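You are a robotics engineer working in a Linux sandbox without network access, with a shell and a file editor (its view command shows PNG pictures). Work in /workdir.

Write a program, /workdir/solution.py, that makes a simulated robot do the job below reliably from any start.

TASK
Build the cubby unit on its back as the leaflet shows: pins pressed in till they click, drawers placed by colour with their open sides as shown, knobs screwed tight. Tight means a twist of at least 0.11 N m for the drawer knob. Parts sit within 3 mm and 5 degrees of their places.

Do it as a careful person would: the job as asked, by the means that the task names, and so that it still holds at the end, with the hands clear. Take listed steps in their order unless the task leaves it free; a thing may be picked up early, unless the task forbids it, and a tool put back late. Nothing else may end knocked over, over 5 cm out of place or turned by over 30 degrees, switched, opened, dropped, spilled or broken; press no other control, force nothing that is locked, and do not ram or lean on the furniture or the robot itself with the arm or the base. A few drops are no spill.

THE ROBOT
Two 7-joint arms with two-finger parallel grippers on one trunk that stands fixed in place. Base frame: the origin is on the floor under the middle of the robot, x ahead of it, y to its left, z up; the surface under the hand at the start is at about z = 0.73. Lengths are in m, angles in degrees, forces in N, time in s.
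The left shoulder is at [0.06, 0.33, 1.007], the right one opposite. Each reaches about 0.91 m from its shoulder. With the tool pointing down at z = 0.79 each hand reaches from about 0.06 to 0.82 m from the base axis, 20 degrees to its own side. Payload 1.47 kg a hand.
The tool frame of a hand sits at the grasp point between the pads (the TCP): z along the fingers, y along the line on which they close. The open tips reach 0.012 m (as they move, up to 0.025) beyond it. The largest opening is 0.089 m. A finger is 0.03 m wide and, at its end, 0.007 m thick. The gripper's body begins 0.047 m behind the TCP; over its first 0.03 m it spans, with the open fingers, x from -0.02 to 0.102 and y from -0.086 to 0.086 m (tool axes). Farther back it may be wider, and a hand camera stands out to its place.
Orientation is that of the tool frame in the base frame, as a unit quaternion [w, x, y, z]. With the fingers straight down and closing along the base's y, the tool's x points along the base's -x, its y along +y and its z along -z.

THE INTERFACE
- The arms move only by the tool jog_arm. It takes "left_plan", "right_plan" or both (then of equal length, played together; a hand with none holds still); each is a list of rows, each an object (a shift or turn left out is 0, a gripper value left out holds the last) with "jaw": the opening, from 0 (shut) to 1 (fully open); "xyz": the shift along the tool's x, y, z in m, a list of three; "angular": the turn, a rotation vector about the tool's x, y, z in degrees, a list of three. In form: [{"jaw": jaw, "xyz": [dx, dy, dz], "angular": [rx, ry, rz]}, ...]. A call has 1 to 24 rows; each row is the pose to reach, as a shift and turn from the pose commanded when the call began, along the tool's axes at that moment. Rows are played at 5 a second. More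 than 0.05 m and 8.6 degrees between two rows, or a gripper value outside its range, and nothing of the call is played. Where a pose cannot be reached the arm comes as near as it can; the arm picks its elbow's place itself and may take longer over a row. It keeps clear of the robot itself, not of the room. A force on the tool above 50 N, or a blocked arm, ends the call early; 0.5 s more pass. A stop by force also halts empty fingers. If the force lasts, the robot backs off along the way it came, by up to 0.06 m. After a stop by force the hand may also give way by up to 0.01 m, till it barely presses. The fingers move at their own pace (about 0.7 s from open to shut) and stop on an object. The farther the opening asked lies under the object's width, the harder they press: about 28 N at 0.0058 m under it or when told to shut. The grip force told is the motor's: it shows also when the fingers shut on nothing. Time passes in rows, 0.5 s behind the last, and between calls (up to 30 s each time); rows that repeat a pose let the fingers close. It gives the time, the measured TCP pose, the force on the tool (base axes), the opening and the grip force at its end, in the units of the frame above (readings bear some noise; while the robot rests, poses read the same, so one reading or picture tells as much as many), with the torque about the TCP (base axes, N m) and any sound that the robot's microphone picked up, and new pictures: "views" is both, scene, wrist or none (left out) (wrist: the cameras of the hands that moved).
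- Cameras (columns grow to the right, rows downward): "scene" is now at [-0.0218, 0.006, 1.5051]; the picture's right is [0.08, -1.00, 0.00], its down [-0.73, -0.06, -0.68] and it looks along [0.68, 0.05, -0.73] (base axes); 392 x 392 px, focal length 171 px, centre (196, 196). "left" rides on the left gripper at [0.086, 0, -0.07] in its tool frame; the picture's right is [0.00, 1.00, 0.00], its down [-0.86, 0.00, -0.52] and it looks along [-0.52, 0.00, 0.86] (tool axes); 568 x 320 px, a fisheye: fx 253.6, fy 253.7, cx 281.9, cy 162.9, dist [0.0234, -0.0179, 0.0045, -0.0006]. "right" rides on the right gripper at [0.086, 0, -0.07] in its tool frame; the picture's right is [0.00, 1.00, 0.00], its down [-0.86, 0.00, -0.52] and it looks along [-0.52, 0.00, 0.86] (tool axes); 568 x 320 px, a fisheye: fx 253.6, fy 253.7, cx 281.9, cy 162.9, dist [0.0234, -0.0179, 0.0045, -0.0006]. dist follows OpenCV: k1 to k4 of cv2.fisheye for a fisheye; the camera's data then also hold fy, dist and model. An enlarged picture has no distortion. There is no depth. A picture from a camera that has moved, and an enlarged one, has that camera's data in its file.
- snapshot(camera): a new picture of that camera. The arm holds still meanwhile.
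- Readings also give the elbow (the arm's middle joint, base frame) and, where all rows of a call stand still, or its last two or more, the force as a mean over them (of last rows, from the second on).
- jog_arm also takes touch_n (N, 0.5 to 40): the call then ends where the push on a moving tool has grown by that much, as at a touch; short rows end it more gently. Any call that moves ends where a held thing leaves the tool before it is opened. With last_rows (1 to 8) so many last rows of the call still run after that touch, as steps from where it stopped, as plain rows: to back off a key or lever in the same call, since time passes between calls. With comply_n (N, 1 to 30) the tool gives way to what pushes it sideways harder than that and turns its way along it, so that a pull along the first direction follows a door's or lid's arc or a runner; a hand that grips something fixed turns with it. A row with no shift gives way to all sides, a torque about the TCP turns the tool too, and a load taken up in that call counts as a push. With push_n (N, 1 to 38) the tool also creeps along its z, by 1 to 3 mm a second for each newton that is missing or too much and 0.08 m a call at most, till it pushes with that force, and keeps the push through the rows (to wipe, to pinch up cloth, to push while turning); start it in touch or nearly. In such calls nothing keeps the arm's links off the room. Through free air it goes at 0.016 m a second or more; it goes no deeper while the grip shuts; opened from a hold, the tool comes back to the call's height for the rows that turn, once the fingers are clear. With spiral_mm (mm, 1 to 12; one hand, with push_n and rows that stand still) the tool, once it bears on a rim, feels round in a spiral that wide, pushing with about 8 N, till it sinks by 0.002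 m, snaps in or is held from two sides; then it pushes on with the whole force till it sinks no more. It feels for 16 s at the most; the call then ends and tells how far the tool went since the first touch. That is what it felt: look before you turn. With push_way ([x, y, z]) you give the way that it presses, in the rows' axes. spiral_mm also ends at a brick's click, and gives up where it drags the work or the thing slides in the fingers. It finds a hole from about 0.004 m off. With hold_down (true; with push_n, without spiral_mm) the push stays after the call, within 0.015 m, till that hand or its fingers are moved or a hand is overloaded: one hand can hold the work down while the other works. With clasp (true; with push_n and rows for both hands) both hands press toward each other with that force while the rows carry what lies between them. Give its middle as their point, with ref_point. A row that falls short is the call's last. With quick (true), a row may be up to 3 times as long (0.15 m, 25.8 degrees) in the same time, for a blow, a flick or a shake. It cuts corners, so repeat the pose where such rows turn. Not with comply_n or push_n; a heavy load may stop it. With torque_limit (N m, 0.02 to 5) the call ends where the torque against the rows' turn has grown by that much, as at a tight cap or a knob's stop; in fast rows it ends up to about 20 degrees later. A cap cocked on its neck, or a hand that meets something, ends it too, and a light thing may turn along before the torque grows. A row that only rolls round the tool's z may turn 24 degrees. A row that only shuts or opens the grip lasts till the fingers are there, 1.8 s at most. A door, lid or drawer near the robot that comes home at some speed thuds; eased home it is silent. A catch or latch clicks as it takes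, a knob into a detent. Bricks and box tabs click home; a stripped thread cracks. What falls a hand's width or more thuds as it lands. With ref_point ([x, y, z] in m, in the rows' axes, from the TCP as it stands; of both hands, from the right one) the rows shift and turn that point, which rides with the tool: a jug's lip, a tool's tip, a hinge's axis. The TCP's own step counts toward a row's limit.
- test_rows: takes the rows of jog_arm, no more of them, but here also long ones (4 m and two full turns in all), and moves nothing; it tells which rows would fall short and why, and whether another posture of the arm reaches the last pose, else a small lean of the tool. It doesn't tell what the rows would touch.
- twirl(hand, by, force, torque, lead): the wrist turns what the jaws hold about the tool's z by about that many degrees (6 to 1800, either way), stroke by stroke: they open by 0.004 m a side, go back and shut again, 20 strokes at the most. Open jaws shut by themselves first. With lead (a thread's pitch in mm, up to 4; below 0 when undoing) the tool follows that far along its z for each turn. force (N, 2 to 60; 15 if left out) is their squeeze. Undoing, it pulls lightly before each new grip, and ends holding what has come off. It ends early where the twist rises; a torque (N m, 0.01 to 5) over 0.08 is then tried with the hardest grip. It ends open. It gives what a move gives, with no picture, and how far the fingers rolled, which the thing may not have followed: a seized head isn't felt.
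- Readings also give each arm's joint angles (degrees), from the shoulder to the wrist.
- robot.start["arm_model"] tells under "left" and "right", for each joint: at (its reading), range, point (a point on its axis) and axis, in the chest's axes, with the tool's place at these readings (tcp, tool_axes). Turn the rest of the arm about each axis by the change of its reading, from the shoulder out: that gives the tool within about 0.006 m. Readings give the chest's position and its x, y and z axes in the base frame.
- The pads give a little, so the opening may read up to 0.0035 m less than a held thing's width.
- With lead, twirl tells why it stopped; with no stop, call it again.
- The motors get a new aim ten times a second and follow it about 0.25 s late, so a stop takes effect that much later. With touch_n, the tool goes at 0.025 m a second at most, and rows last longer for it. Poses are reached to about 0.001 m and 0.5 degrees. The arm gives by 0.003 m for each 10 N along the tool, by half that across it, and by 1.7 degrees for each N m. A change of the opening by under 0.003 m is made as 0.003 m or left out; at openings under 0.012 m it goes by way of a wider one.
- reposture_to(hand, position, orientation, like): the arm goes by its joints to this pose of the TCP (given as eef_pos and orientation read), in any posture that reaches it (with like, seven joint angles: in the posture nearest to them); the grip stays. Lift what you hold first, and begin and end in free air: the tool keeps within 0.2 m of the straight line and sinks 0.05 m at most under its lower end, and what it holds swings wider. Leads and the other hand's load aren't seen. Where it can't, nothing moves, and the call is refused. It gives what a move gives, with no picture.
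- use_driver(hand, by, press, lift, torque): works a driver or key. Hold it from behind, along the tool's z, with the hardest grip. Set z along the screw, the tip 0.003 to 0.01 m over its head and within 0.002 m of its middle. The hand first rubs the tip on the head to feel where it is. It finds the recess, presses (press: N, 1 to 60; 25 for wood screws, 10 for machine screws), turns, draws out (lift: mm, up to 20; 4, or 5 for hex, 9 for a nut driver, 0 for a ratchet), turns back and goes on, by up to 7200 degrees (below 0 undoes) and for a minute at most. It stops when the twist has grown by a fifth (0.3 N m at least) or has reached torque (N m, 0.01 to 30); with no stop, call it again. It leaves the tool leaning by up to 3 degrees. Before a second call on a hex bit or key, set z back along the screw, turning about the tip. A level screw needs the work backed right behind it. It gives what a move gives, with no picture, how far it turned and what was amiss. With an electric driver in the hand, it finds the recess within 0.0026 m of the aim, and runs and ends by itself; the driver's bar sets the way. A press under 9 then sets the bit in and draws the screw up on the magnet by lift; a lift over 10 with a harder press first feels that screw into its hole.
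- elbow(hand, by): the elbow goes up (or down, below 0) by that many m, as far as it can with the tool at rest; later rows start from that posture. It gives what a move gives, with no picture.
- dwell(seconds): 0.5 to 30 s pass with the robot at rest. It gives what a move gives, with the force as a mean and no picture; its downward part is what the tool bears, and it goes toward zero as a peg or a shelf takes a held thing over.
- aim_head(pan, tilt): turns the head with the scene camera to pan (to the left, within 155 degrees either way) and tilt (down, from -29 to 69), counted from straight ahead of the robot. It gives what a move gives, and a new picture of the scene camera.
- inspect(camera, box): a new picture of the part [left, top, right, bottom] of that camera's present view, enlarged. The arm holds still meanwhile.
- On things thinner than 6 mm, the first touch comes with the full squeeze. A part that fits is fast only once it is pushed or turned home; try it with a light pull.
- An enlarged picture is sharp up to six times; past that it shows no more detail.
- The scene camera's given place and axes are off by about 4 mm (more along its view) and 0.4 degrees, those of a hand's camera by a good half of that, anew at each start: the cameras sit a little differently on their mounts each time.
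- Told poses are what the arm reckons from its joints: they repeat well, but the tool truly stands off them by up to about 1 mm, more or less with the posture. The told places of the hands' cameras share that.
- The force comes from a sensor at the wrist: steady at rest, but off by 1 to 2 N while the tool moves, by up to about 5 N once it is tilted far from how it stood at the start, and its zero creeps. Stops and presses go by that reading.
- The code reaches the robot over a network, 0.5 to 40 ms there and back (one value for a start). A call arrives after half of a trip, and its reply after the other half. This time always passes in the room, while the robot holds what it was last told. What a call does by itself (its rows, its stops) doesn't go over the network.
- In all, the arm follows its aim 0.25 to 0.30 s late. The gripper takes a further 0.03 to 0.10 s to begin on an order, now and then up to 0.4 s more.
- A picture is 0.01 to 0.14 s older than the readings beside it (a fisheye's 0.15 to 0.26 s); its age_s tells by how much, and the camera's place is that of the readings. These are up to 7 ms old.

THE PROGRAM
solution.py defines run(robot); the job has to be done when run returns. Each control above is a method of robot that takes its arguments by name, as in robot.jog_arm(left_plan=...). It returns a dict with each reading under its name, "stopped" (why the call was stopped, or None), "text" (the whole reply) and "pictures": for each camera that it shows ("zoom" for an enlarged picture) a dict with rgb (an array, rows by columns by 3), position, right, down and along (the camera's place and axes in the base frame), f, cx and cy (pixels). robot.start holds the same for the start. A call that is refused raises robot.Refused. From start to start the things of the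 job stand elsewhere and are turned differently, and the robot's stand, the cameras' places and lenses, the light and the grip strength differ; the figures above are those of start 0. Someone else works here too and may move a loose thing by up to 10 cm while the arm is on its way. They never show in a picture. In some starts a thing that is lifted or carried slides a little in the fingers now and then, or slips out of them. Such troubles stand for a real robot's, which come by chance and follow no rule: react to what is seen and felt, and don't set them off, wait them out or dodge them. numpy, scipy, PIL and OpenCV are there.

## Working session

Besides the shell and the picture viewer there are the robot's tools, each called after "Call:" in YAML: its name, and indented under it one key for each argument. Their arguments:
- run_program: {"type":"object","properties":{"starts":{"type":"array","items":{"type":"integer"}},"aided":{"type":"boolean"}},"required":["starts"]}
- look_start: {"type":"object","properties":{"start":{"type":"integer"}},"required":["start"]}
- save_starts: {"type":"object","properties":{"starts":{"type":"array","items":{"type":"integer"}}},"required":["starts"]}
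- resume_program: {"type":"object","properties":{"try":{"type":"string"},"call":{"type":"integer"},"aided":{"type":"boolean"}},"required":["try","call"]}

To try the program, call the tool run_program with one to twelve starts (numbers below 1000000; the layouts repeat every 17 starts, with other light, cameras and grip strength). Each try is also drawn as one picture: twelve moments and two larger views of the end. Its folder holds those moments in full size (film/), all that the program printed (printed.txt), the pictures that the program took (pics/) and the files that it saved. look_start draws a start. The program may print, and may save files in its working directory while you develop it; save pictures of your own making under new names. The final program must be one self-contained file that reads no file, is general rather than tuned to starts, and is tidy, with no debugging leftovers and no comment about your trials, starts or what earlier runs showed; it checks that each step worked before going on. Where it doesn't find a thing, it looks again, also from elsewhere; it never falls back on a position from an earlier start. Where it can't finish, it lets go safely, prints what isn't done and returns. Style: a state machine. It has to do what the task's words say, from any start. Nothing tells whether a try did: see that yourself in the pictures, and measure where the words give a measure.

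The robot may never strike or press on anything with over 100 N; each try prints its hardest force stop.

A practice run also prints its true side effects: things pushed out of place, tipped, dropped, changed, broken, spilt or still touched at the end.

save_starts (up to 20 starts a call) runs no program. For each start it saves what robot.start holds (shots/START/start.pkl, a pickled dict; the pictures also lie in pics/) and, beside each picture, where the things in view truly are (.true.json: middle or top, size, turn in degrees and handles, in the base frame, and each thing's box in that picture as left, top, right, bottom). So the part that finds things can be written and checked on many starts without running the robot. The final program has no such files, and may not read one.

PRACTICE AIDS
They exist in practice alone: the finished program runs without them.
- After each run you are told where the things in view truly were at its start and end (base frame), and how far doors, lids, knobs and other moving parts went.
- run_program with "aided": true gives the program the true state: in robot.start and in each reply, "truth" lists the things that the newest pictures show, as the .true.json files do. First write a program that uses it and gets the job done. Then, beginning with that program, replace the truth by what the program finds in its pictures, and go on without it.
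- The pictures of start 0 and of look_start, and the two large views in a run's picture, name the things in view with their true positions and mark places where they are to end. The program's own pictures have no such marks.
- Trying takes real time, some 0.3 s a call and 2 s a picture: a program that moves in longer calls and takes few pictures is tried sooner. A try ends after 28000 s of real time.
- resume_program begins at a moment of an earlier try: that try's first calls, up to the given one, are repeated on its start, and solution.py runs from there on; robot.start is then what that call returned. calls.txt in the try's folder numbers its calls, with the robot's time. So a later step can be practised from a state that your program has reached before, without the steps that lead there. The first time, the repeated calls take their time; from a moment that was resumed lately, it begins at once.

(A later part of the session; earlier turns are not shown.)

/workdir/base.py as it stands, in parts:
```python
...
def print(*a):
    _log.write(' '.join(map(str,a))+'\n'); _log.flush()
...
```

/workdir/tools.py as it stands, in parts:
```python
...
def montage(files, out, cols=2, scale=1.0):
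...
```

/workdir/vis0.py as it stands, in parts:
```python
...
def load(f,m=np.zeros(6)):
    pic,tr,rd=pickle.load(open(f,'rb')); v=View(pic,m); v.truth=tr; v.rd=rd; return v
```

```bash
cd /workdir; ls; cat parts/00_head.py
```

```text
base.py
ex.py
m1.py
m2.py
m3.py
m4.py
parts
pics
runs
shots
solution.py
start0
sum1.py
tmp
tools.py
vis0.py
"""Builds the cubby unit on its back panel as the leaflet shows.

Poses are 4 x 4 matrices in the base frame, lengths are in m, angles in degrees.
The unit's frame lies in the middle of the back panel's upper face.
"""
import itertools
from collections import namedtuple

import cv2
import numpy as np
from numpy.linalg import inv, norm
from scipy import ndimage
from scipy.optimize import least_squares
from scipy.spatial.transform import Rotation

X, Y, Z = np.eye(3)


class Trouble(Exception):
    """A step did not go as it should."""


# ---------------------------------------------------------------- geometry

def shift(*offset):
    pose = np.eye(4)
    pose[:3, 3] = np.ravel(offset)
    return pose


def turn(axis, degrees=1.0):
    pose = np.eye(4)
    pose[:3, :3] = Rotation.from_rotvec(np.radians(degrees) * np.asarray(axis, float)).as_matrix()
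    return pose


def raised(pose, height):
    return shift(0, 0, height) @ pose


def apply(pose, points):
    return np.asarray(points) @ pose[:3, :3].T + pose[:3, 3]


def unit(vector):
    return vector / np.maximum(norm(vector, axis=-1, keepdims=True), 1e-9)


def rotvec(pose):
    return Rotation.from_matrix(pose[:3, :3]).as_rotvec(degrees=True)


def bearing(vector):
    return np.degrees(np.arctan2(vector[1], vector[0]))


def angle_between(a, b):
    return np.degrees(np.arctan2(norm(np.cross(a, b)), np.dot(a, b)))


def wrapped(degrees):
    return (degrees + 180) % 360 - 180


def frame(origin, y_axis, z_axis):
    """The pose with this z axis whose y axis is as near to the given one as can be."""
    z_axis = unit(np.asarray(z_axis, float))
    x_axis = unit(np.cross(y_axis, z_axis))
    pose = shift(origin)
    pose[:3, :3] = np.column_stack([x_axis, np.cross(z_axis, x_axis), z_axis])
    return pose


class Solids:
    """A set of boxes and of cylinders round their own z axis."""

    def __init__(self, centre, axes, half, is_round):
        self.centre, self.axes, self.half, self.is_round = centre, axes, half, is_round

    @classmethod
    def of(cls, *spans, is_round=False):
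        """Each span is (x from, x to, y from, y to, z from, z to)."""
        spans = np.array(spans, float).reshape(-1, 3, 2)
        count = len(spans)
        return cls(spans.mean(2), np.tile(np.eye(3), (count, 1, 1)),
                   abs(spans[..., 1] - spans[..., 0]) / 2, np.full(count, is_round))

    def fields(self):
        return self.centre, self.axes, self.half, self.is_round

    def __len__(self):
        return len(self.centre)

    def __add__(self, other):
        return Solids(*map(np.concatenate, zip(self.fields(), other.fields())))

    def __getitem__(self, which):
        return Solids(*(field[which] for field in self.fields()))

    def at(self, pose):
        return Solids(apply(pose, self.centre), pose[:3, :3] @ self.axes, self.half, self.is_round)

    def extent(self, directions):
        """How far each solid reaches from its centre along its (solids, ..., 3) directions."""
        local = abs(directions.reshape(len(self), -1, 3) @ self.axes) * self.half[:, None]
        across = np.where(self.is_round[:, None], np.hypot(local[..., 0], local[..., 1]),
                          local[..., 0] + local[..., 1])
        return (across + local[..., 2]).reshape(directions.shape[:-1])

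    def bounds(self):
        extent = self.extent(np.tile(np.eye(3), (len(self), 1, 1)))
        return self.centre - extent, self.centre + extent

    def bottom(self):
        return self.bounds()[0][:, 2].min()

    def gap(self, other, sweep=np.zeros(3), horizon=0.03):
        """The least gap to other solids while these move by sweep; the horizon at most."""
        (low, high), (other_low, other_high) = self.bounds(), other.bounds()
        low, high = low + np.minimum(sweep, 0) - horizon, high + np.maximum(sweep, 0) + horizon
        i, j = np.nonzero(((low[:, None] < other_high) & (high[:, None] > other_low)).all(2))
        if not len(i):
            return horizon
        a, b = self[i], other[j]
        between = b.centre - a.centre - sweep / 2
        own, theirs = a.axes.transpose(0, 2, 1), b.axes.transpose(0, 2, 1)
        axes = unit(np.concatenate([own, theirs, np.cross(own[:, :, None], theirs[:, None]).reshape(-1, 9, 3),
                                    np.cross(own, sweep), (between * [1, 1, 0])[:, None]], 1))
        gaps = abs((axes * between[:, None]).sum(2)) - a.extent(axes) - b.extent(axes) - abs(axes @ sweep) / 2
        return min(horizon, np.where(norm(axes, axis=2) > 0.5, gaps, -1).max(1).min())

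    def hide(self, eye, points, grown=-0.0004):
        """Which points lie behind or in these solids, seen from the eye."""
        half = self.half * np.where(self.is_round[:, None], [0.85, 0.85, 1], 1) + grown
        start = np.einsum('ni,nij->nj', eye - self.centre, self.axes)[:, None]
        way = (points - eye) @ self.axes
        way = np.where(abs(way) < 1e-9, 1e-9, way)
        near, far = (-half[:, None] - start) / way, (half[:, None] - start) / way
        enter, leave = np.minimum(near, far).max(2), np.maximum(near, far).min(2)
        return ((enter < leave) & (enter < 1) & (leave > 0)).any(0)
```

```bash
cd /workdir; cat parts/20_rig.py; cat ex.py; cat vis0.py; nproc; free -g
```

```text
# ---------------------------------------------------------------- arms

FULL_OPENING = 0.0888
CAMERA = np.array([0.086, 0, -0.07])
FINGERS_DOWN = turn(Y, 180)


def tip_length(opening):
    """How far the finger tips reach beyond the TCP."""
    return np.interp(opening, [0, 0.0137, 0.0268, 0.04, 0.0532, 0.0708, FULL_OPENING],
                     [0.0243, 0.0255, 0.0254, 0.0242, 0.0227, 0.0186, 0.0124])


def fingers(opening, widest=None):
    """The room that the fingers take between two openings, in the tool frame."""
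    widest = widest or opening
    inner, outer, tip, root = opening / 2, widest / 2, tip_length(opening), tip_length(widest) - 0.04
    one = np.array([(-0.015, 0.015, inner, outer + 0.007, root, tip),
                    (-0.009, 0.009, inner + 0.007, outer + 0.0145, root, tip - 0.008),
                    (-0.014, 0.014, inner + 0.003, outer + 0.021, root - 0.016, tip - 0.04),
                    (-0.014, 0.014, inner + 0.003, outer + 0.04, root - 0.045, tip - 0.052)])
    return Solids.of(*one, *(one * [1, 1, -1, -1, 1, 1]))


PALM = Solids.of((-0.028, 0.028, -0.054, 0.054, -0.1, -0.045))
HAND = PALM + Solids.of((-0.04, 0.04, -0.054, 0.054, -0.2, -0.1), (-0.065, 0.065, -0.065, 0.065, -0.31, -0.2),
                        (-0.057, -0.03, -0.02, 0.02, -0.12, -0.076), (0.07, 0.104, -0.018, 0.018, -0.1, -0.055),
                        (0.03, 0.09, -0.008, 0.008, -0.125, -0.085))


class Rig:
    """The robot, its newest readings and its two arms."""

    def __init__(self, robot):
        self.robot = robot
        self.readings = dict(robot.start)
        self.arms = [Arm(self, side) for side in ('left', 'right')]

    def call(self, tool, **arguments):
        try:
            reply = getattr(self.robot, tool)(**arguments)
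        except self.robot.Refused as refusal:
            raise Trouble(f'{tool} was refused: {refusal}') from refusal
        self.readings.update(reply)
        return reply

    def other(self, arm):
        return self.arms[arm is self.arms[0]]


class Arm:
    """One arm. It keeps track of the commanded pose, from which the rows count."""

    def __init__(self, rig, side):
        self.rig, self.side = rig, side
        model = rig.readings['arm_model'][side]
        points, tool_z = np.array(model['point']), np.array(model['tool_axes'][2])
        wrist_to_tcp = np.array(model['tcp']) - points[5]
        self.shoulder = points[0] + rig.readings['chest position']
        self.length = norm(points[3] - points[0]) + norm(points[4] - points[3])
        self.hand_length = wrist_to_tcp @ tool_z
        self.wrist_offset = norm(np.cross(wrist_to_tcp, tool_z))
        self.roll_sense = -np.sign(np.dot(model['axis'][6], tool_z))
        self.outward = np.sign(self.shoulder[1])
        self.aim = self.pose
        self.mount = np.zeros(6)

    def reading(self, name):
        return self.rig.readings[f'{self.side}_{name}']

    @property
    def pose(self):
        pose = shift(self.reading('eef_pos'))
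        pose[:3, :3] = Rotation.from_quat(np.roll(self.reading('orientation'), -1)).as_matrix()
        return pose

    @property
    def opening(self):
        return self.reading('grip_width')

    @property
    def roll(self):
        """The last joint's angle, counted like the hand's turn about the vertical."""
        return self.roll_sense * self.reading('joint angles')[6]

    def attitude(self, pose, near=0.0):
        """The tool's lean as a rotation vector, and the roll of the wrist that it roughly takes."""
        lean = unit(np.cross(-Z, pose[:3, 2])) * angle_between(-Z, pose[:3, 2])
        heading = bearing(turn(-lean)[:3, :3] @ pose[:3, 0])
        return lean, near + wrapped(heading - bearing(pose[:3, 3] - self.shoulder) - near)

    def effort(self, pose):
        """How awkward a pose is for this arm; infinite where it is out of reach."""
        to_hand = pose[:3, 3] - self.hand_length * pose[:3, 2] - self.shoulder
        depth = to_hand @ pose[:3, 2]
        slack = self.length - np.hypot(depth, norm(to_hand - depth * pose[:3, 2]) - self.wrist_offset)
        roll = abs(self.attitude(pose)[1])
        if slack < 0.012 or roll > 160:
            return np.inf
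        return max(0, 0.06 - slack) * 60 + max(0, roll - 115) / 20

    def path(self, goals, step=0.048, degrees=8.3):
        """Rows along straight lines through the goals; the wrist turns the way that it is free to."""
        rows, last = [], self.aim
        lean, roll = self.attitude(last, self.roll)
        for goal in goals:
            small_turn = norm(rotvec(inv(last) @ goal)) < 15
            next_lean, next_roll = self.attitude(goal, roll if small_turn else 0)
            start, end = last[:3, 3], goal[:3, 3]
            heading = roll + bearing(start - self.shoulder)
            swing = next_roll + bearing(end - self.shoulder) - heading
            count = int(np.ceil(max(norm(end - start) / step, 1e-6,
                                    1.1 * np.hypot(swing, norm(next_lean - lean)) / degrees)))
            for share in np.arange(1, count + 1) / count:
                rows.append(shift(start + share * (end - start)) @ turn(lean + share * (next_lean - lean))
                            @ turn(Z, heading + share * swing + 180) @ FINGERS_DOWN)
            last, lean, roll = goal, next_lean, next_roll
        return rows

    def plan(self, poses, opening=None):
        rows = [{'xyz': step[:3, 3].tolist(), 'angular': rotvec(step).tolist()}
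                for step in (inv(self.aim) @ pose for pose in poses)]
        if opening is not None:
            for row in rows:
                row['jaw'] = float(np.clip(opening / FULL_OPENING, 0, 1))
        return {f'{self.side}_plan': rows}

    def play(self, poses, opening=None, **options):
        """Plays rows until they end or a stop comes, and gives the last reply."""
        while True:
            count = next((k for k, pose in enumerate(poses[:24])
                          if norm(rotvec(inv(self.aim) @ pose)) > 170), 24)
            batch, poses = poses[:max(count, 1)], poses[max(count, 1):]
            reply = self.rig.call('jog_arm', **self.plan(batch, opening), **options)
            self.follow(batch, reply, options)
            if reply['stopped'] or not poses:
                return reply

    def follow(self, batch, reply, options):
        """Updates the commanded pose after a call."""
        lag = inv(batch[-1]) @ self.pose
        if reply['stopped'] and "on the row's line" in reply['stopped']:
            way = unit(batch[-1][:3, 3] - self.aim[:3, 3])
            self.aim = shift(way * (way @ (self.pose[:3, 3] - self.aim[:3, 3]))) @ self.aim
        elif reply['stopped'] or 'push_n' in options or norm(lag[:3, 3]) > 0.012:
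            self.aim = self.pose
        elif norm(self.reading('contact_force')) < 3:
            self.aim = batch[-1] @ shift(0.25 * lag[:3, 3]) @ turn(rotvec(lag), 0.25)
        else:
            self.aim = batch[-1]

    def can_reach(self, goals):
        """Whether the arm would get through these poses."""
        rows = self.path(goals, step=0.3, degrees=70)
        steps, last, total = [], self.aim, np.zeros(3)
        for row in rows:
            turned = rotvec(inv(self.aim) @ row)
            size = norm(turned)
            total = min((unit(turned) * (size + k) for k in (0, -360)), key=lambda v: norm(v - total))
            steps.append({'xyz': (inv(self.aim) @ row)[:3, 3].tolist(), 'angular': total.tolist()})
        reply = self.rig.call('test_rows', **{f'{self.side}_plan': steps[:24]})
        return 'fall short' not in reply['text']

    def move(self, *goals, opening=None, settle=0):
        """Goes through the goals in free air, with a beat at each corner."""
        corners = [pose for goal in goals[:-1] for pose in (goal, goal)]
        reply = self.play(self.path(corners + [goals[-1]] * (1 + settle)), opening)
        if reply['stopped'] or norm(self.pose[:3, 3] - goals[-1][:3, 3]) > 0.006:
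            raise Trouble(f'the {self.side} hand did not get there: {reply["stopped"]}')

    def feel(self, goal, force):
        """Creeps to the goal and stops at a touch."""
        return self.play(self.path([goal], step=0.005), touch_n=force)

    def press(self, force, rows=4, **options):
        """Pushes straight down with a force."""
        return self.play([self.aim] * rows, push_n=force, push_way=(-self.aim[2, :3]).tolist(), **options)

    def jaws(self, opening):
        return self.play([self.aim], opening)
import pickle
_log=open('log.txt','w')
def log(*a): _log.write(' '.join(map(str,a))+'\n'); _log.flush()
def view_pose(target,azimuth,slant,distance):
    tool=turn(Z,azimuth+180)@turn(Y,19-slant)@FINGERS_DOWN
    eye=np.array(target)+distance*(turn(Z,azimuth)@turn(Y,slant))[:3,2]
    return shift(eye-tool[:3,:3]@CAMERA)@tool
def run(robot):
    rig=Rig(robot); L,R=rig.arms
    T=robot.start['truth']
    kit=np.array([t for t in T if t['name']=='side panel'][0]['centre'])+[0.15,-0.27,-0.027]
    log('kit',kit)
    n=[0]
    def snap(arm,name,box=(142,0,422,280)):
        o=rig.call('inspect',camera=arm.side,box=list(box))
        pickle.dump((o['pictures']['zoom'],o.get('truth'),dict(side=arm.side,pose=arm.pose,opening=arm.opening,kit=kit)),open(name+'.pkl','wb'))
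    def look(arm,name,t,roll,slant,d):
        t=kit+t
        az=bearing(t-arm.shoulder)+roll
        for s in [slant,slant+10,slant+20,slant-10,slant-20]:
            p=view_pose(t,az,s,d)
            if arm.effort(p)<4: break
        arm.move(p,settle=2); snap(arm,name); log(name,s,arm.reading('joint angles'),rig.readings['t'])
    def park(arm):
        arm.move(shift(0.33,0.42*arm.outward,1.05)@turn(Z,90*arm.outward)@FINGERS_DOWN)
    park(L)
    look(R,'rc0',[0,0,0],125,25,0.27)
    look(R,'rc1',[0,0,0],30,5,0.27)
    look(R,'rc2',[0,0,0],-70,20,0.27)
    look(R,'rs0',[-0.13,-0.29,0],-80,20,0.32)
    look(R,'rs1',[0.09,-0.29,0],-110,25,0.32)
    look(R,'rs2',[0.09,-0.31,0],110,25,0.32)
    look(R,'rs3',[-0.13,-0.31,0],80,20,0.32)
    park(R)
    look(L,'ls0',[-0.03,0.29,0],-110,20,0.36)
    look(L,'ls1',[0.22,0.0,0.05],-140,35,0.36)
    look(L,'lc0',[0,0,0],-125,25,0.27)
    look(L,'lc1',[0,0,0],-30,5,0.27)
    look(L,'lc2',[0,0,0],70,20,0.27)
    look(L,'ls2',[-0.14,0.02,0],0,15,0.32)
    def truth():
        return [(t['name'],t['centre'],t['yaw'],t['tilt']) for t in rig.readings['truth']]
    base=truth()
    def diff(tag):
        nonlocal base
        now=truth(); log(tag,rig.readings['t'],[t for t in now if t not in base], 'tcp',L.reading('eef_pos'),L.opening); base=now
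    jobs=[([-0.15,0.27,0.066],[0,-0.1],180,0.008),([-0.09,0.27,0.066],[0,0.1],180,0.008),([-0.03,0.3,0.058],[-0.064,0],90,0.07),([0.03,0.3,0.058],[0,0],90,0.07),([0.09,0.3,0.058],[0.064,0],90,0.07)]
    for k,(src,dst,yaw,depth) in enumerate(jobs):
      try:
        G=shift(0,0,-0.005)@turn(X,-15)@FINGERS_DOWN@turn(Z,-90) if False else shift(0,0,-0.005)
        lean=turn(Y,-15) if k==0 else np.eye(4)
        flip=turn(Z,180) if k==0 else np.eye(4)
        lean=turn(Y,15) if k==0 else np.eye(4)
        pick=shift(kit+src)@turn(Z,90)@G@lean@FINGERS_DOWN
        put=shift(kit+[*dst,0.07])@turn(Z,yaw)@G@lean@FINGERS_DOWN
        L.move(raised(pick,0.1),opening=0.03,settle=1); snap(L,f'hover{k}',(162,10,402,250)); diff('hover')
        L.move(pick); L.jaws(0); snap(L,f'grip{k}',(162,0,402,240)); diff('grip')
        L.move(raised(pick,0.105),raised(put,0.095),raised(put,depth+0.005),settle=1); snap(L,f'held{k}',(162,0,402,240)); diff('held')
        o=L.feel(raised(put,-0.003),12); log(' down',((L.pose-put)[:3,3]*1e3).round(1),o['stopped'] and o['stopped'][:60])
        if L.pose[2,3]>put[2,3]+0.0065:
            o=L.press(10,spiral_mm=4); log(' spiral',((L.pose-put)[:3,3]*1e3).round(1),o['stopped'] and o['stopped'][:90])
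            if L.pose[2,3]>put[2,3]+0.002:
                o=L.feel(raised(L.aim,put[2,3]-L.pose[2,3]-0.003),12); log(' down',((L.pose-put)[:3,3]*1e3).round(1))
        L.jaws(0.025); L.move(raised(L.aim,0.1)); diff('placed')
      except Trouble as e:
        log('TROUBLE',e,L.opening,rig.readings['text'][-10:]); snap(L,f'trouble{k}'); diff('after'); break
import numpy as np, cv2, pickle
from scipy.spatial.transform import Rotation as Rot
from scipy.optimize import least_squares
from scipy import ndimage
class View:
    def __init__(s,pic,mount=np.zeros(6)):
        s.rgb=pic['rgb']; s.img=s.rgb.astype(np.float32)
        s.A0=Rot.from_matrix(np.array([pic['right'],pic['down'],pic['along']]).T).as_matrix()
        s.p0=np.array(pic['position'],float)
        s.f=np.array([pic['f'],pic.get('fy',pic['f'])]); s.c=np.array([pic['cx'],pic['cy']])-0.5
        s.dist=pic.get('dist'); s.set(mount)
    def set(s,m):
        s.A=s.A0@Rot.from_rotvec(m[3:]).as_matrix(); s.p=s.p0+s.A0@m[:3]
    def project(s,P):
        c=(np.asarray(P)-s.p)@s.A
        if s.dist is None: return c[...,:2]/c[...,2:]*s.f+s.c
        r=np.hypot(c[...,0],c[...,1])+1e-12; t=np.arctan2(r,c[...,2]); k=s.dist
        td=t*(1+k[0]*t**2+k[1]*t**4+k[2]*t**6+k[3]*t**8)
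        return c[...,:2]*(td/r)[...,None]*s.f+s.c
    def at(s,uv):
        uv=np.asarray(uv,np.float32); sh=uv.shape[:-1]; m=uv.reshape(-1,sh[-1],2)
        return cv2.remap(s.img,m[...,0],m[...,1],cv2.INTER_LINEAR).reshape(*sh,3)
    def plane(s,o,u,v,nu,nv,res):
        g=np.array(o)+np.arange(nv)[:,None,None]*res*np.array(v)+np.arange(nu)[None,:,None]*res*np.array(u)
        return s.at(s.project(g))
def edges(v,P,T,r):
    a=v.project(P); t=v.project(P+T*1e-3)-a; t/=np.linalg.norm(t,axis=1,keepdims=True); n=np.c_[t[:,1],-t[:,0]]
    s=np.arange(-r,r+.01,.5)
    pr=sum(v.at(a[:,None]+n[:,None]*s[None,:,None]+t[:,None]*k) for k in(-2,-1,0,1,2))/5
    g=np.linalg.norm(ndimage.gaussian_filter1d(pr,1.5,axis=1,order=1,mode='nearest'),axis=2)
    i=np.clip(g.argmax(1),1,len(s)-2); k=np.arange(len(a))
    y0,y1,y2=g[k,i-1],g[k,i],g[k,i+1]
    d=s[i]+.5*np.clip((y0-y2)/(2*(y0-2*y1+y2)-1e-9),-1,1)
    h,w=v.img.shape[:2]
    ok=(y1>3)&(a[:,0]>r)&(a[:,1]>r)&(a[:,0]<w-r)&(a[:,1]<h-r)
    return a+n*d[:,None],n,ok
def load(f,m=np.zeros(6)):
    pic,tr,rd=pickle.load(open(f,'rb')); v=View(pic,m); v.truth=tr; v.rd=rd; return v
2
               total        used        free      shared  buff/cache   available
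Mem:               3           0           3           0           0           3
Swap:              0           0           0
```

```bash
cd /workdir; cat m1.py; cat m2.py | head -80; cat tools.py; ls runs; ls runs/011_start0; python3 -c "
import json;d=json.load(open('shots/0/pics/000_scene.true.json')) if 0 else None
import glob;print(glob.glob('shots/0/**',recursive=True))"
```

```text
from vis0 import *
vs=[load(f'runs/005_start0/bp{k}.pkl') for k in range(5)]
def rect(cx,cy,hx,hy,n,m=0.7):
    P=[];T=[]
    for s in(-1,1):
        for t in np.linspace(-m,m,n):
            P+=[[cx+s*hx,cy+t*hy,0],[cx+t*hx,cy+s*hy,0]]; T+=[[0,1,0],[1,0,0]]
    return np.array(P),np.array(T,float)
def model(x):
    cx,cy,cz,yaw,hx,hy,mx,y1,y2,ax,ay=x[6:]
    L=[rect(0,0,hx,hy,20,.9)]
    for sx,yy in[(1,y2),(1,y1),(1,-y1),(1,-y2),(-1,y2),(-1,-y1),(-1,-y2)]: L.append(rect(sx*mx,yy,ax,ay,4))
    P=np.vstack([l[0] for l in L]);T=np.vstack([l[1] for l in L]); R=Rot.from_euler('z',yaw).as_matrix()
    return P@R.T+[cx,cy,cz],T@R.T
im=vs[2].plane([0.68,0.14,0.754],[0,-1,0],[-1,0,0],560,400,0.0005); cv2.imwrite('tmp/a.png',im[...,::-1])
x=np.r_[np.zeros(6),0.59,0,0.754,0,0.088,0.125,0.032,0.0333,0.1,0.0123,0.0063]; np.set_printoptions(suppress=True,linewidth=200)
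for r in [6,4,3,2,2]:
    P,T=model(x); obs=[]
    for v in vs: v.set(x[:6]); obs.append(edges(v,P,T,r))
    def res(x):
        P,T=model(x); o=[]
        for v,(q,n,ok) in zip(vs,obs): v.set(x[:6]); o.append(((v.project(P)-q)*n).sum(1)[ok])
        return np.r_[np.concatenate(o),x[:3]/0.003,x[3:6]/0.005]
    s=least_squares(res,x,loss='cauchy',f_scale=0.5,x_scale=1e-3); x=s.x
    print(r,np.round(x*1000,2),np.median(abs(s.fun)))
for v,(q,n,ok) in zip(vs,obs):
    v.set(x[:6]); e=((v.project(model(x)[0])-q)*n).sum(1)[ok]; print(np.median(abs(e)))
print('per view')
g=np.r_[np.zeros(6),0.59,0,0.754,0,0.088,0.125,0.032,0.0333,0.1,0.0123,0.0063]
for v in vs:
    m=np.zeros(8)
    def mod(m):
        h=g.copy(); h[15:17]+=m[6:8]; return model(h)
    for r in [6,4,3,2]:
        P,T=mod(m); v.set(m[:6]); q,n,ok=edges(v,P,T,r)
        def res(m): v.set(m[:6]); return ((v.project(mod(m)[0])-q)*n).sum(1)[ok]
        s=least_squares(res,m,loss='cauchy',f_scale=0.5,x_scale=1e-3); m=s.x
    print((m*1000).round(2),np.median(abs(s.fun)), (v.A0@m[:3]*1000).round(2), (v.A0@m[3:6]*1000).round(2))
from vis0 import *
from tools import montage
def grid(im,res,step=0.01):
    im=np.clip(255*(im/255)**0.6,0,255).astype(np.uint8)[...,::-1].copy(); k=step/res
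    for i in range(int(im.shape[1]/k)+1):
        cv2.line(im,(int(i*k),0),(int(i*k),6 if i%5 else 14),(0,0,255),1)
    for i in range(int(im.shape[0]/k)+1):
        cv2.line(im,(0,int(i*k)),(6 if i%5 else 14,int(i*k)),(0,0,255),1)
    return im
d='runs/006_start0/'
L=[]
for n in ['side','shelf','div']:
    v=load(d+n+'_held.pkl')
    L.append(grid(v.plane([0.40,0.144,1.2],[1,0,0],[0,0,-1],600,600,0.0005),0.0005))
m=np.array([0.5,-1.5,-1.5,-5.5,-1.7,3.4])*1e-3
v=load(d+'side_f.pkl',m); L.append(grid(v.plane([0.434,0.37,0.85],[0,-1,0],[0,0,-1],600,360,1/3000),1/3000))
v=load(d+'div_f.pkl',m); L.append(grid(v.plane([0.424,0.05,0.83],[0,-1,0],[0,0,-1],600,600,1/6000),1/6000))
v=load(d+'pins.pkl'); L.append(grid(v.plane([0.399,-0.20,0.81],[0,-1,0],[0,0,-1],600,600,1/6000),1/6000))
montage(L,'tmp/a.png',3,1)
import cv2, numpy as np, sys
def montage(files, out, cols=2, scale=1.0):
    ims=[cv2.imread(f) if isinstance(f,str) else f for f in files]
    ims=[cv2.resize(i,None,fx=scale,fy=scale,interpolation=cv2.INTER_CUBIC) for i in ims]
    h=max(i.shape[0] for i in ims); w=max(i.shape[1] for i in ims)
    rows=(len(ims)+cols-1)//cols
    M=np.zeros((rows*h,cols*w,3),np.uint8)
    for k,i in enumerate(ims):
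        r,c=divmod(k,cols); M[r*h:r*h+i.shape[0],c*w:c*w+i.shape[1]]=i
    cv2.imwrite(out,M)
if __name__=='__main__':
    montage(sys.argv[4:],sys.argv[1],int(sys.argv[2]),float(sys.argv[3]))
002_start1
003_start0
004_start0
005_start0
006_start0
007_start0
008_start0
009_start0
010_start1
010_start7
011_start0
011_start10
011_start11
011_start12
011_start13
011_start2
011_start3
011_start4
011_start5
011_start6
011_start8
011_start9
calls.txt
film
film.png
grip0.pkl
grip1.pkl
grip2.pkl
grip3.pkl
grip4.pkl
held0.pkl
held1.pkl
held2.pkl
held3.pkl
held4.pkl
hover0.pkl
hover1.pkl
hover2.pkl
hover3.pkl
hover4.pkl
lc0.pkl
lc1.pkl
lc2.pkl
log.txt
ls0.pkl
ls1.pkl
ls2.pkl
pics
printed.txt
rc0.pkl
rc1.pkl
rc2.pkl
rs0.pkl
rs1.pkl
rs2.pkl
rs3.pkl
solution.py
['shots/0/', 'shots/0/start.pkl', 'shots/0/pics', 'shots/0/pics/000_scene.png', 'shots/0/pics/000_left.json', 'shots/0/pics/000_left.png', 'shots/0/pics/000_scene.json', 'shots/0/pics/000_scene.true.json', 'shots/0/pics/000_right.true.json', 'shots/0/pics/000_right.png', 'shots/0/pics/000_left.true.json', 'shots/0/pics/000_right.json']
```

View /workdir/start0/pics/000_scene.png

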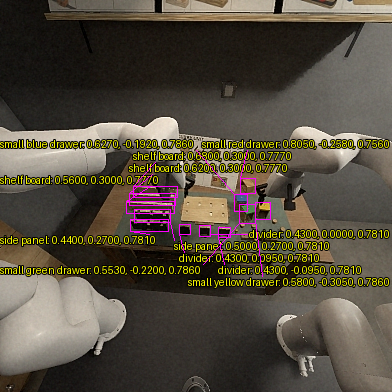

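```bash
cd /workdir; cat > mont.py <<'E'
import sys,pickle,cv2,numpy as np
from tools import montage
# usage: mont.py cols scale pkl...
L=[]
for f in sys.argv[3:]:
    p=pickle.load(open(f,'rb'))[0]; L.append(p['rgb'][...,::-1].copy())
montage(L,'tmp/a.png',int(sys.argv[1]),float(sys.argv[2]))
E
d=runs/011_start0; python3 mont.py 3 0.85 $d/rs0.pkl $d/rs1.pkl $d/rs2.pkl $d/rs3.pkl $d/ls0.pkl $d/ls1.pkl $d/ls2.pkl $d/rc1.pkl $d/held2.pkl; cat runs/011_start0/log.txt | cut -c1-250
```

```text
kit [0.59  0.    0.754]
rc0 25 [173.4, -40.9, -120.4, 84.8, -42.2, 73.8, -98.8] 5.3
rc1 5 [155.4, -28.5, -119.9, 105.0, -22.4, 49.4, -19.2] 8.9
rc2 20 [175.2, -46.0, -122.4, 74.6, -37.2, 79.2, 89.0] 12.6
rs0 20 [71.4, -28.3, -60.0, 125.8, -24.5, 71.0, 97.5] 15.3
rs1 25 [138.4, -38.3, -122.0, 79.1, -27.0, 76.9, 121.2] 17.3
rs2 25 [141.1, -55.2, -96.1, 76.5, -60.8, 94.4, -75.7] 24.6
rs3 20 [94.8, -51.4, -66.0, 123.4, -46.4, 86.6, -37.9] 26.5
ls0 20 [29.9, 2.4, -21.3, 105.2, -0.3, 72.4, -105.9] 30.3
ls1 45 [43.5, 38.7, -10.6, 59.1, -14.7, 67.3, -123.7] 32.8
lc0 25 [39.2, 26.5, -5.1, 87.2, -3.0, 63.1, -121.0] 34.4
lc1 5 [42.6, 16.8, -16.7, 105.4, 16.9, 48.1, -45.2] 38.0
lc2 20 [53.0, 36.5, -31.9, 75.8, 20.1, 73.5, 58.4] 41.7
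ls2 15 [62.4, 2.3, -24.4, 112.1, 1.2, 61.7, -0.7] 44.9
hover 47.3 [] tcp [0.4399, 0.2701, 0.9148] 0.0295
grip 49.6 [] tcp [0.4404, 0.2704, 0.8157] 0.012
held 54.3 [('side panel', [0.59, -0.1, 0.796], 90.0, 0)] tcp [0.5899, -0.1001, 0.8305] 0.012
 down [ 0.6 -0.2  0.8] None
placed 58.2 [('side panel', [0.591, -0.1, 0.785], 90.0, 0)] tcp [0.5902, -0.0991, 0.9156] 0.0248
hover 61.6 [] tcp [0.4998, 0.2699, 0.9139] 0.0295
grip 63.9 [] tcp [0.5004, 0.2705, 0.8149] 0.012
held 68.5 [('side panel', [0.59, 0.1, 0.797], 90.0, 0)] tcp [0.5903, 0.1004, 0.8312] 0.012
 down [ 0.4 -0.1 -0.2] None
placed 72.3 [('side panel', [0.59, 0.1, 0.785], 90.0, 0)] tcp [0.5891, 0.0999, 0.9153] 0.0248
hover 75.5 [] tcp [0.56, 0.2999, 0.9066] 0.0295
grip 78.0 [] tcp [0.5598, 0.2996, 0.8062] 0.012
held 81.3 [('shelf board', [0.526, 0.001, 0.864], -90.0, 0)] tcp [0.5264, 0.0002, 0.8934] 0.012
 down [ 0.6 -0.7 -0.8] None
placed 87.8 [('side panel', [0.59, -0.1, 0.785], 90.0, 0), ('shelf board', [0.526, 0.0, 0.789], -90.0, 0)] tcp [0.5259, 0.0001, 0.9168] 0.0252
hover 90.0 [] tcp [0.6196, 0.3005, 0.9066] 0.0304
grip 92.4 [] tcp [0.6197, 0.3003, 0.8061] 0.012
held 95.7 [('shelf board', [0.59, 0.0, 0.865], -90.0, 1)] tcp [0.5901, -0.0002, 0.8942] 0.012
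 down [ 0.5 -0.7 -0.7] None
placed 101.6 [('shelf board', [0.591, -0.001, 0.789], -90.0, 0)] tcp [0.5903, -0.0006, 0.9156] 0.0252
hover 104.5 [] tcp [0.6794, 0.3005, 0.907] 0.0304
grip 107.4 [('shelf board', [0.68, 0.3, 0.777], -90.0, 1)] tcp [0.6796, 0.2991, 0.8075] 0.012
held 110.8 [('shelf board', [0.654, 0.002, 0.863], -90.0, 0)] tcp [0.6543, 0.0004, 0.8935] 0.012
 down [ 0.9  0.1 45.8] stopped in row 9 (left hand): the force on the tool changed 
 spiral [-0.1 -1.2 -0.5] None
placed 135.7 [('side panel', [0.589, 0.1, 0.785], 90.0, 0), ('shelf board', [0.59, 0.001, 0.789], -90.0, 0), ('shelf board', [0.654, 0.0, 0.789], -90.0, 0)] tcp [0.6539, 0.0009, 0.9129] 0.0252
```

View /workdir/tmp/a.png

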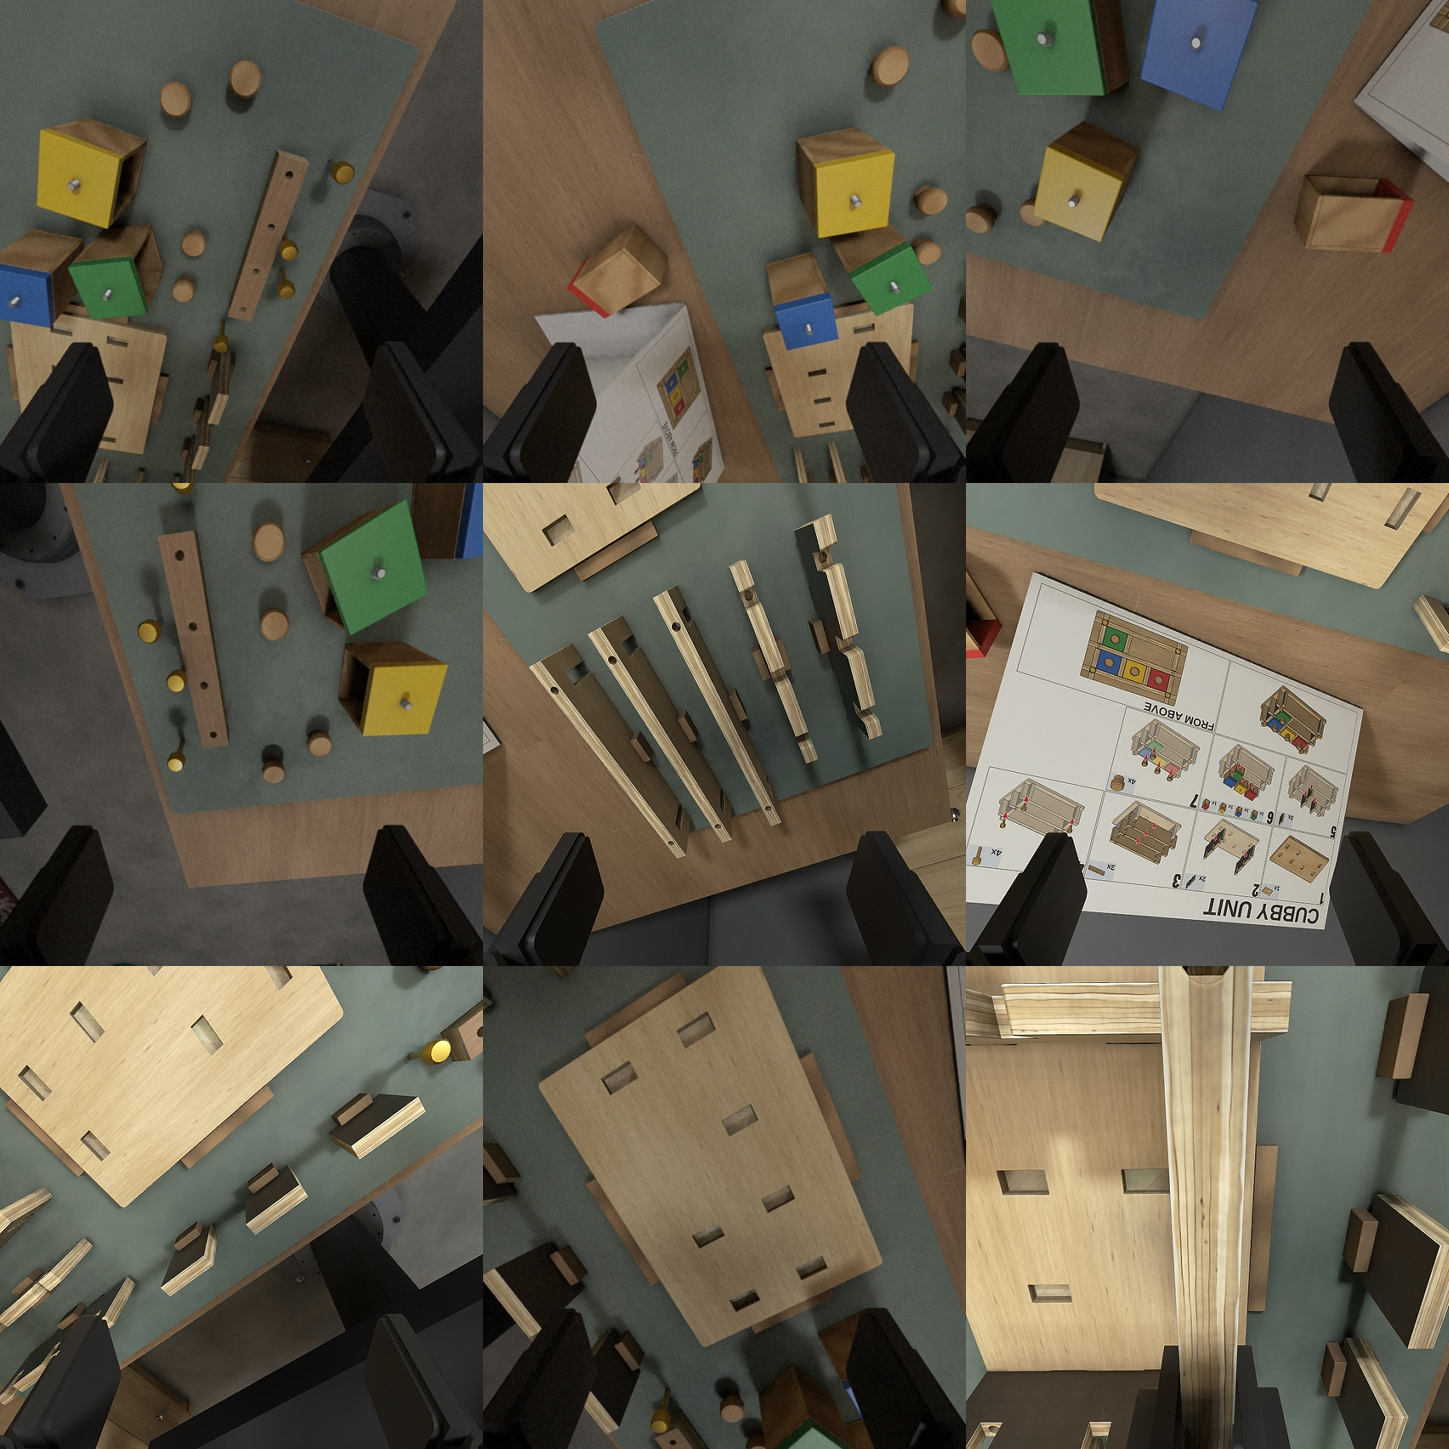

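```bash
cd /workdir; python3 -c "import cv2;print(cv2.__version__, hasattr(cv2,'createLineSegmentDetector'))"; cat > m5.py <<'E'
from vis0 import *
from tools import montage
import glob
L=[]
for d in sorted(glob.glob('runs/01[01]_start*'),key=lambda s:int(s.split('start')[1])):
    v=load(d+'/ls1.pkl'); L.append(cv2.resize(v.rgb[...,::-1],None,fx=.5,fy=.5,interpolation=cv2.INTER_AREA))
print(v.f)
montage(L,'tmp/a.png',5,1)
E
python3 m5.py
```

```text
4.12.0 True
[391.2 391.2]
```

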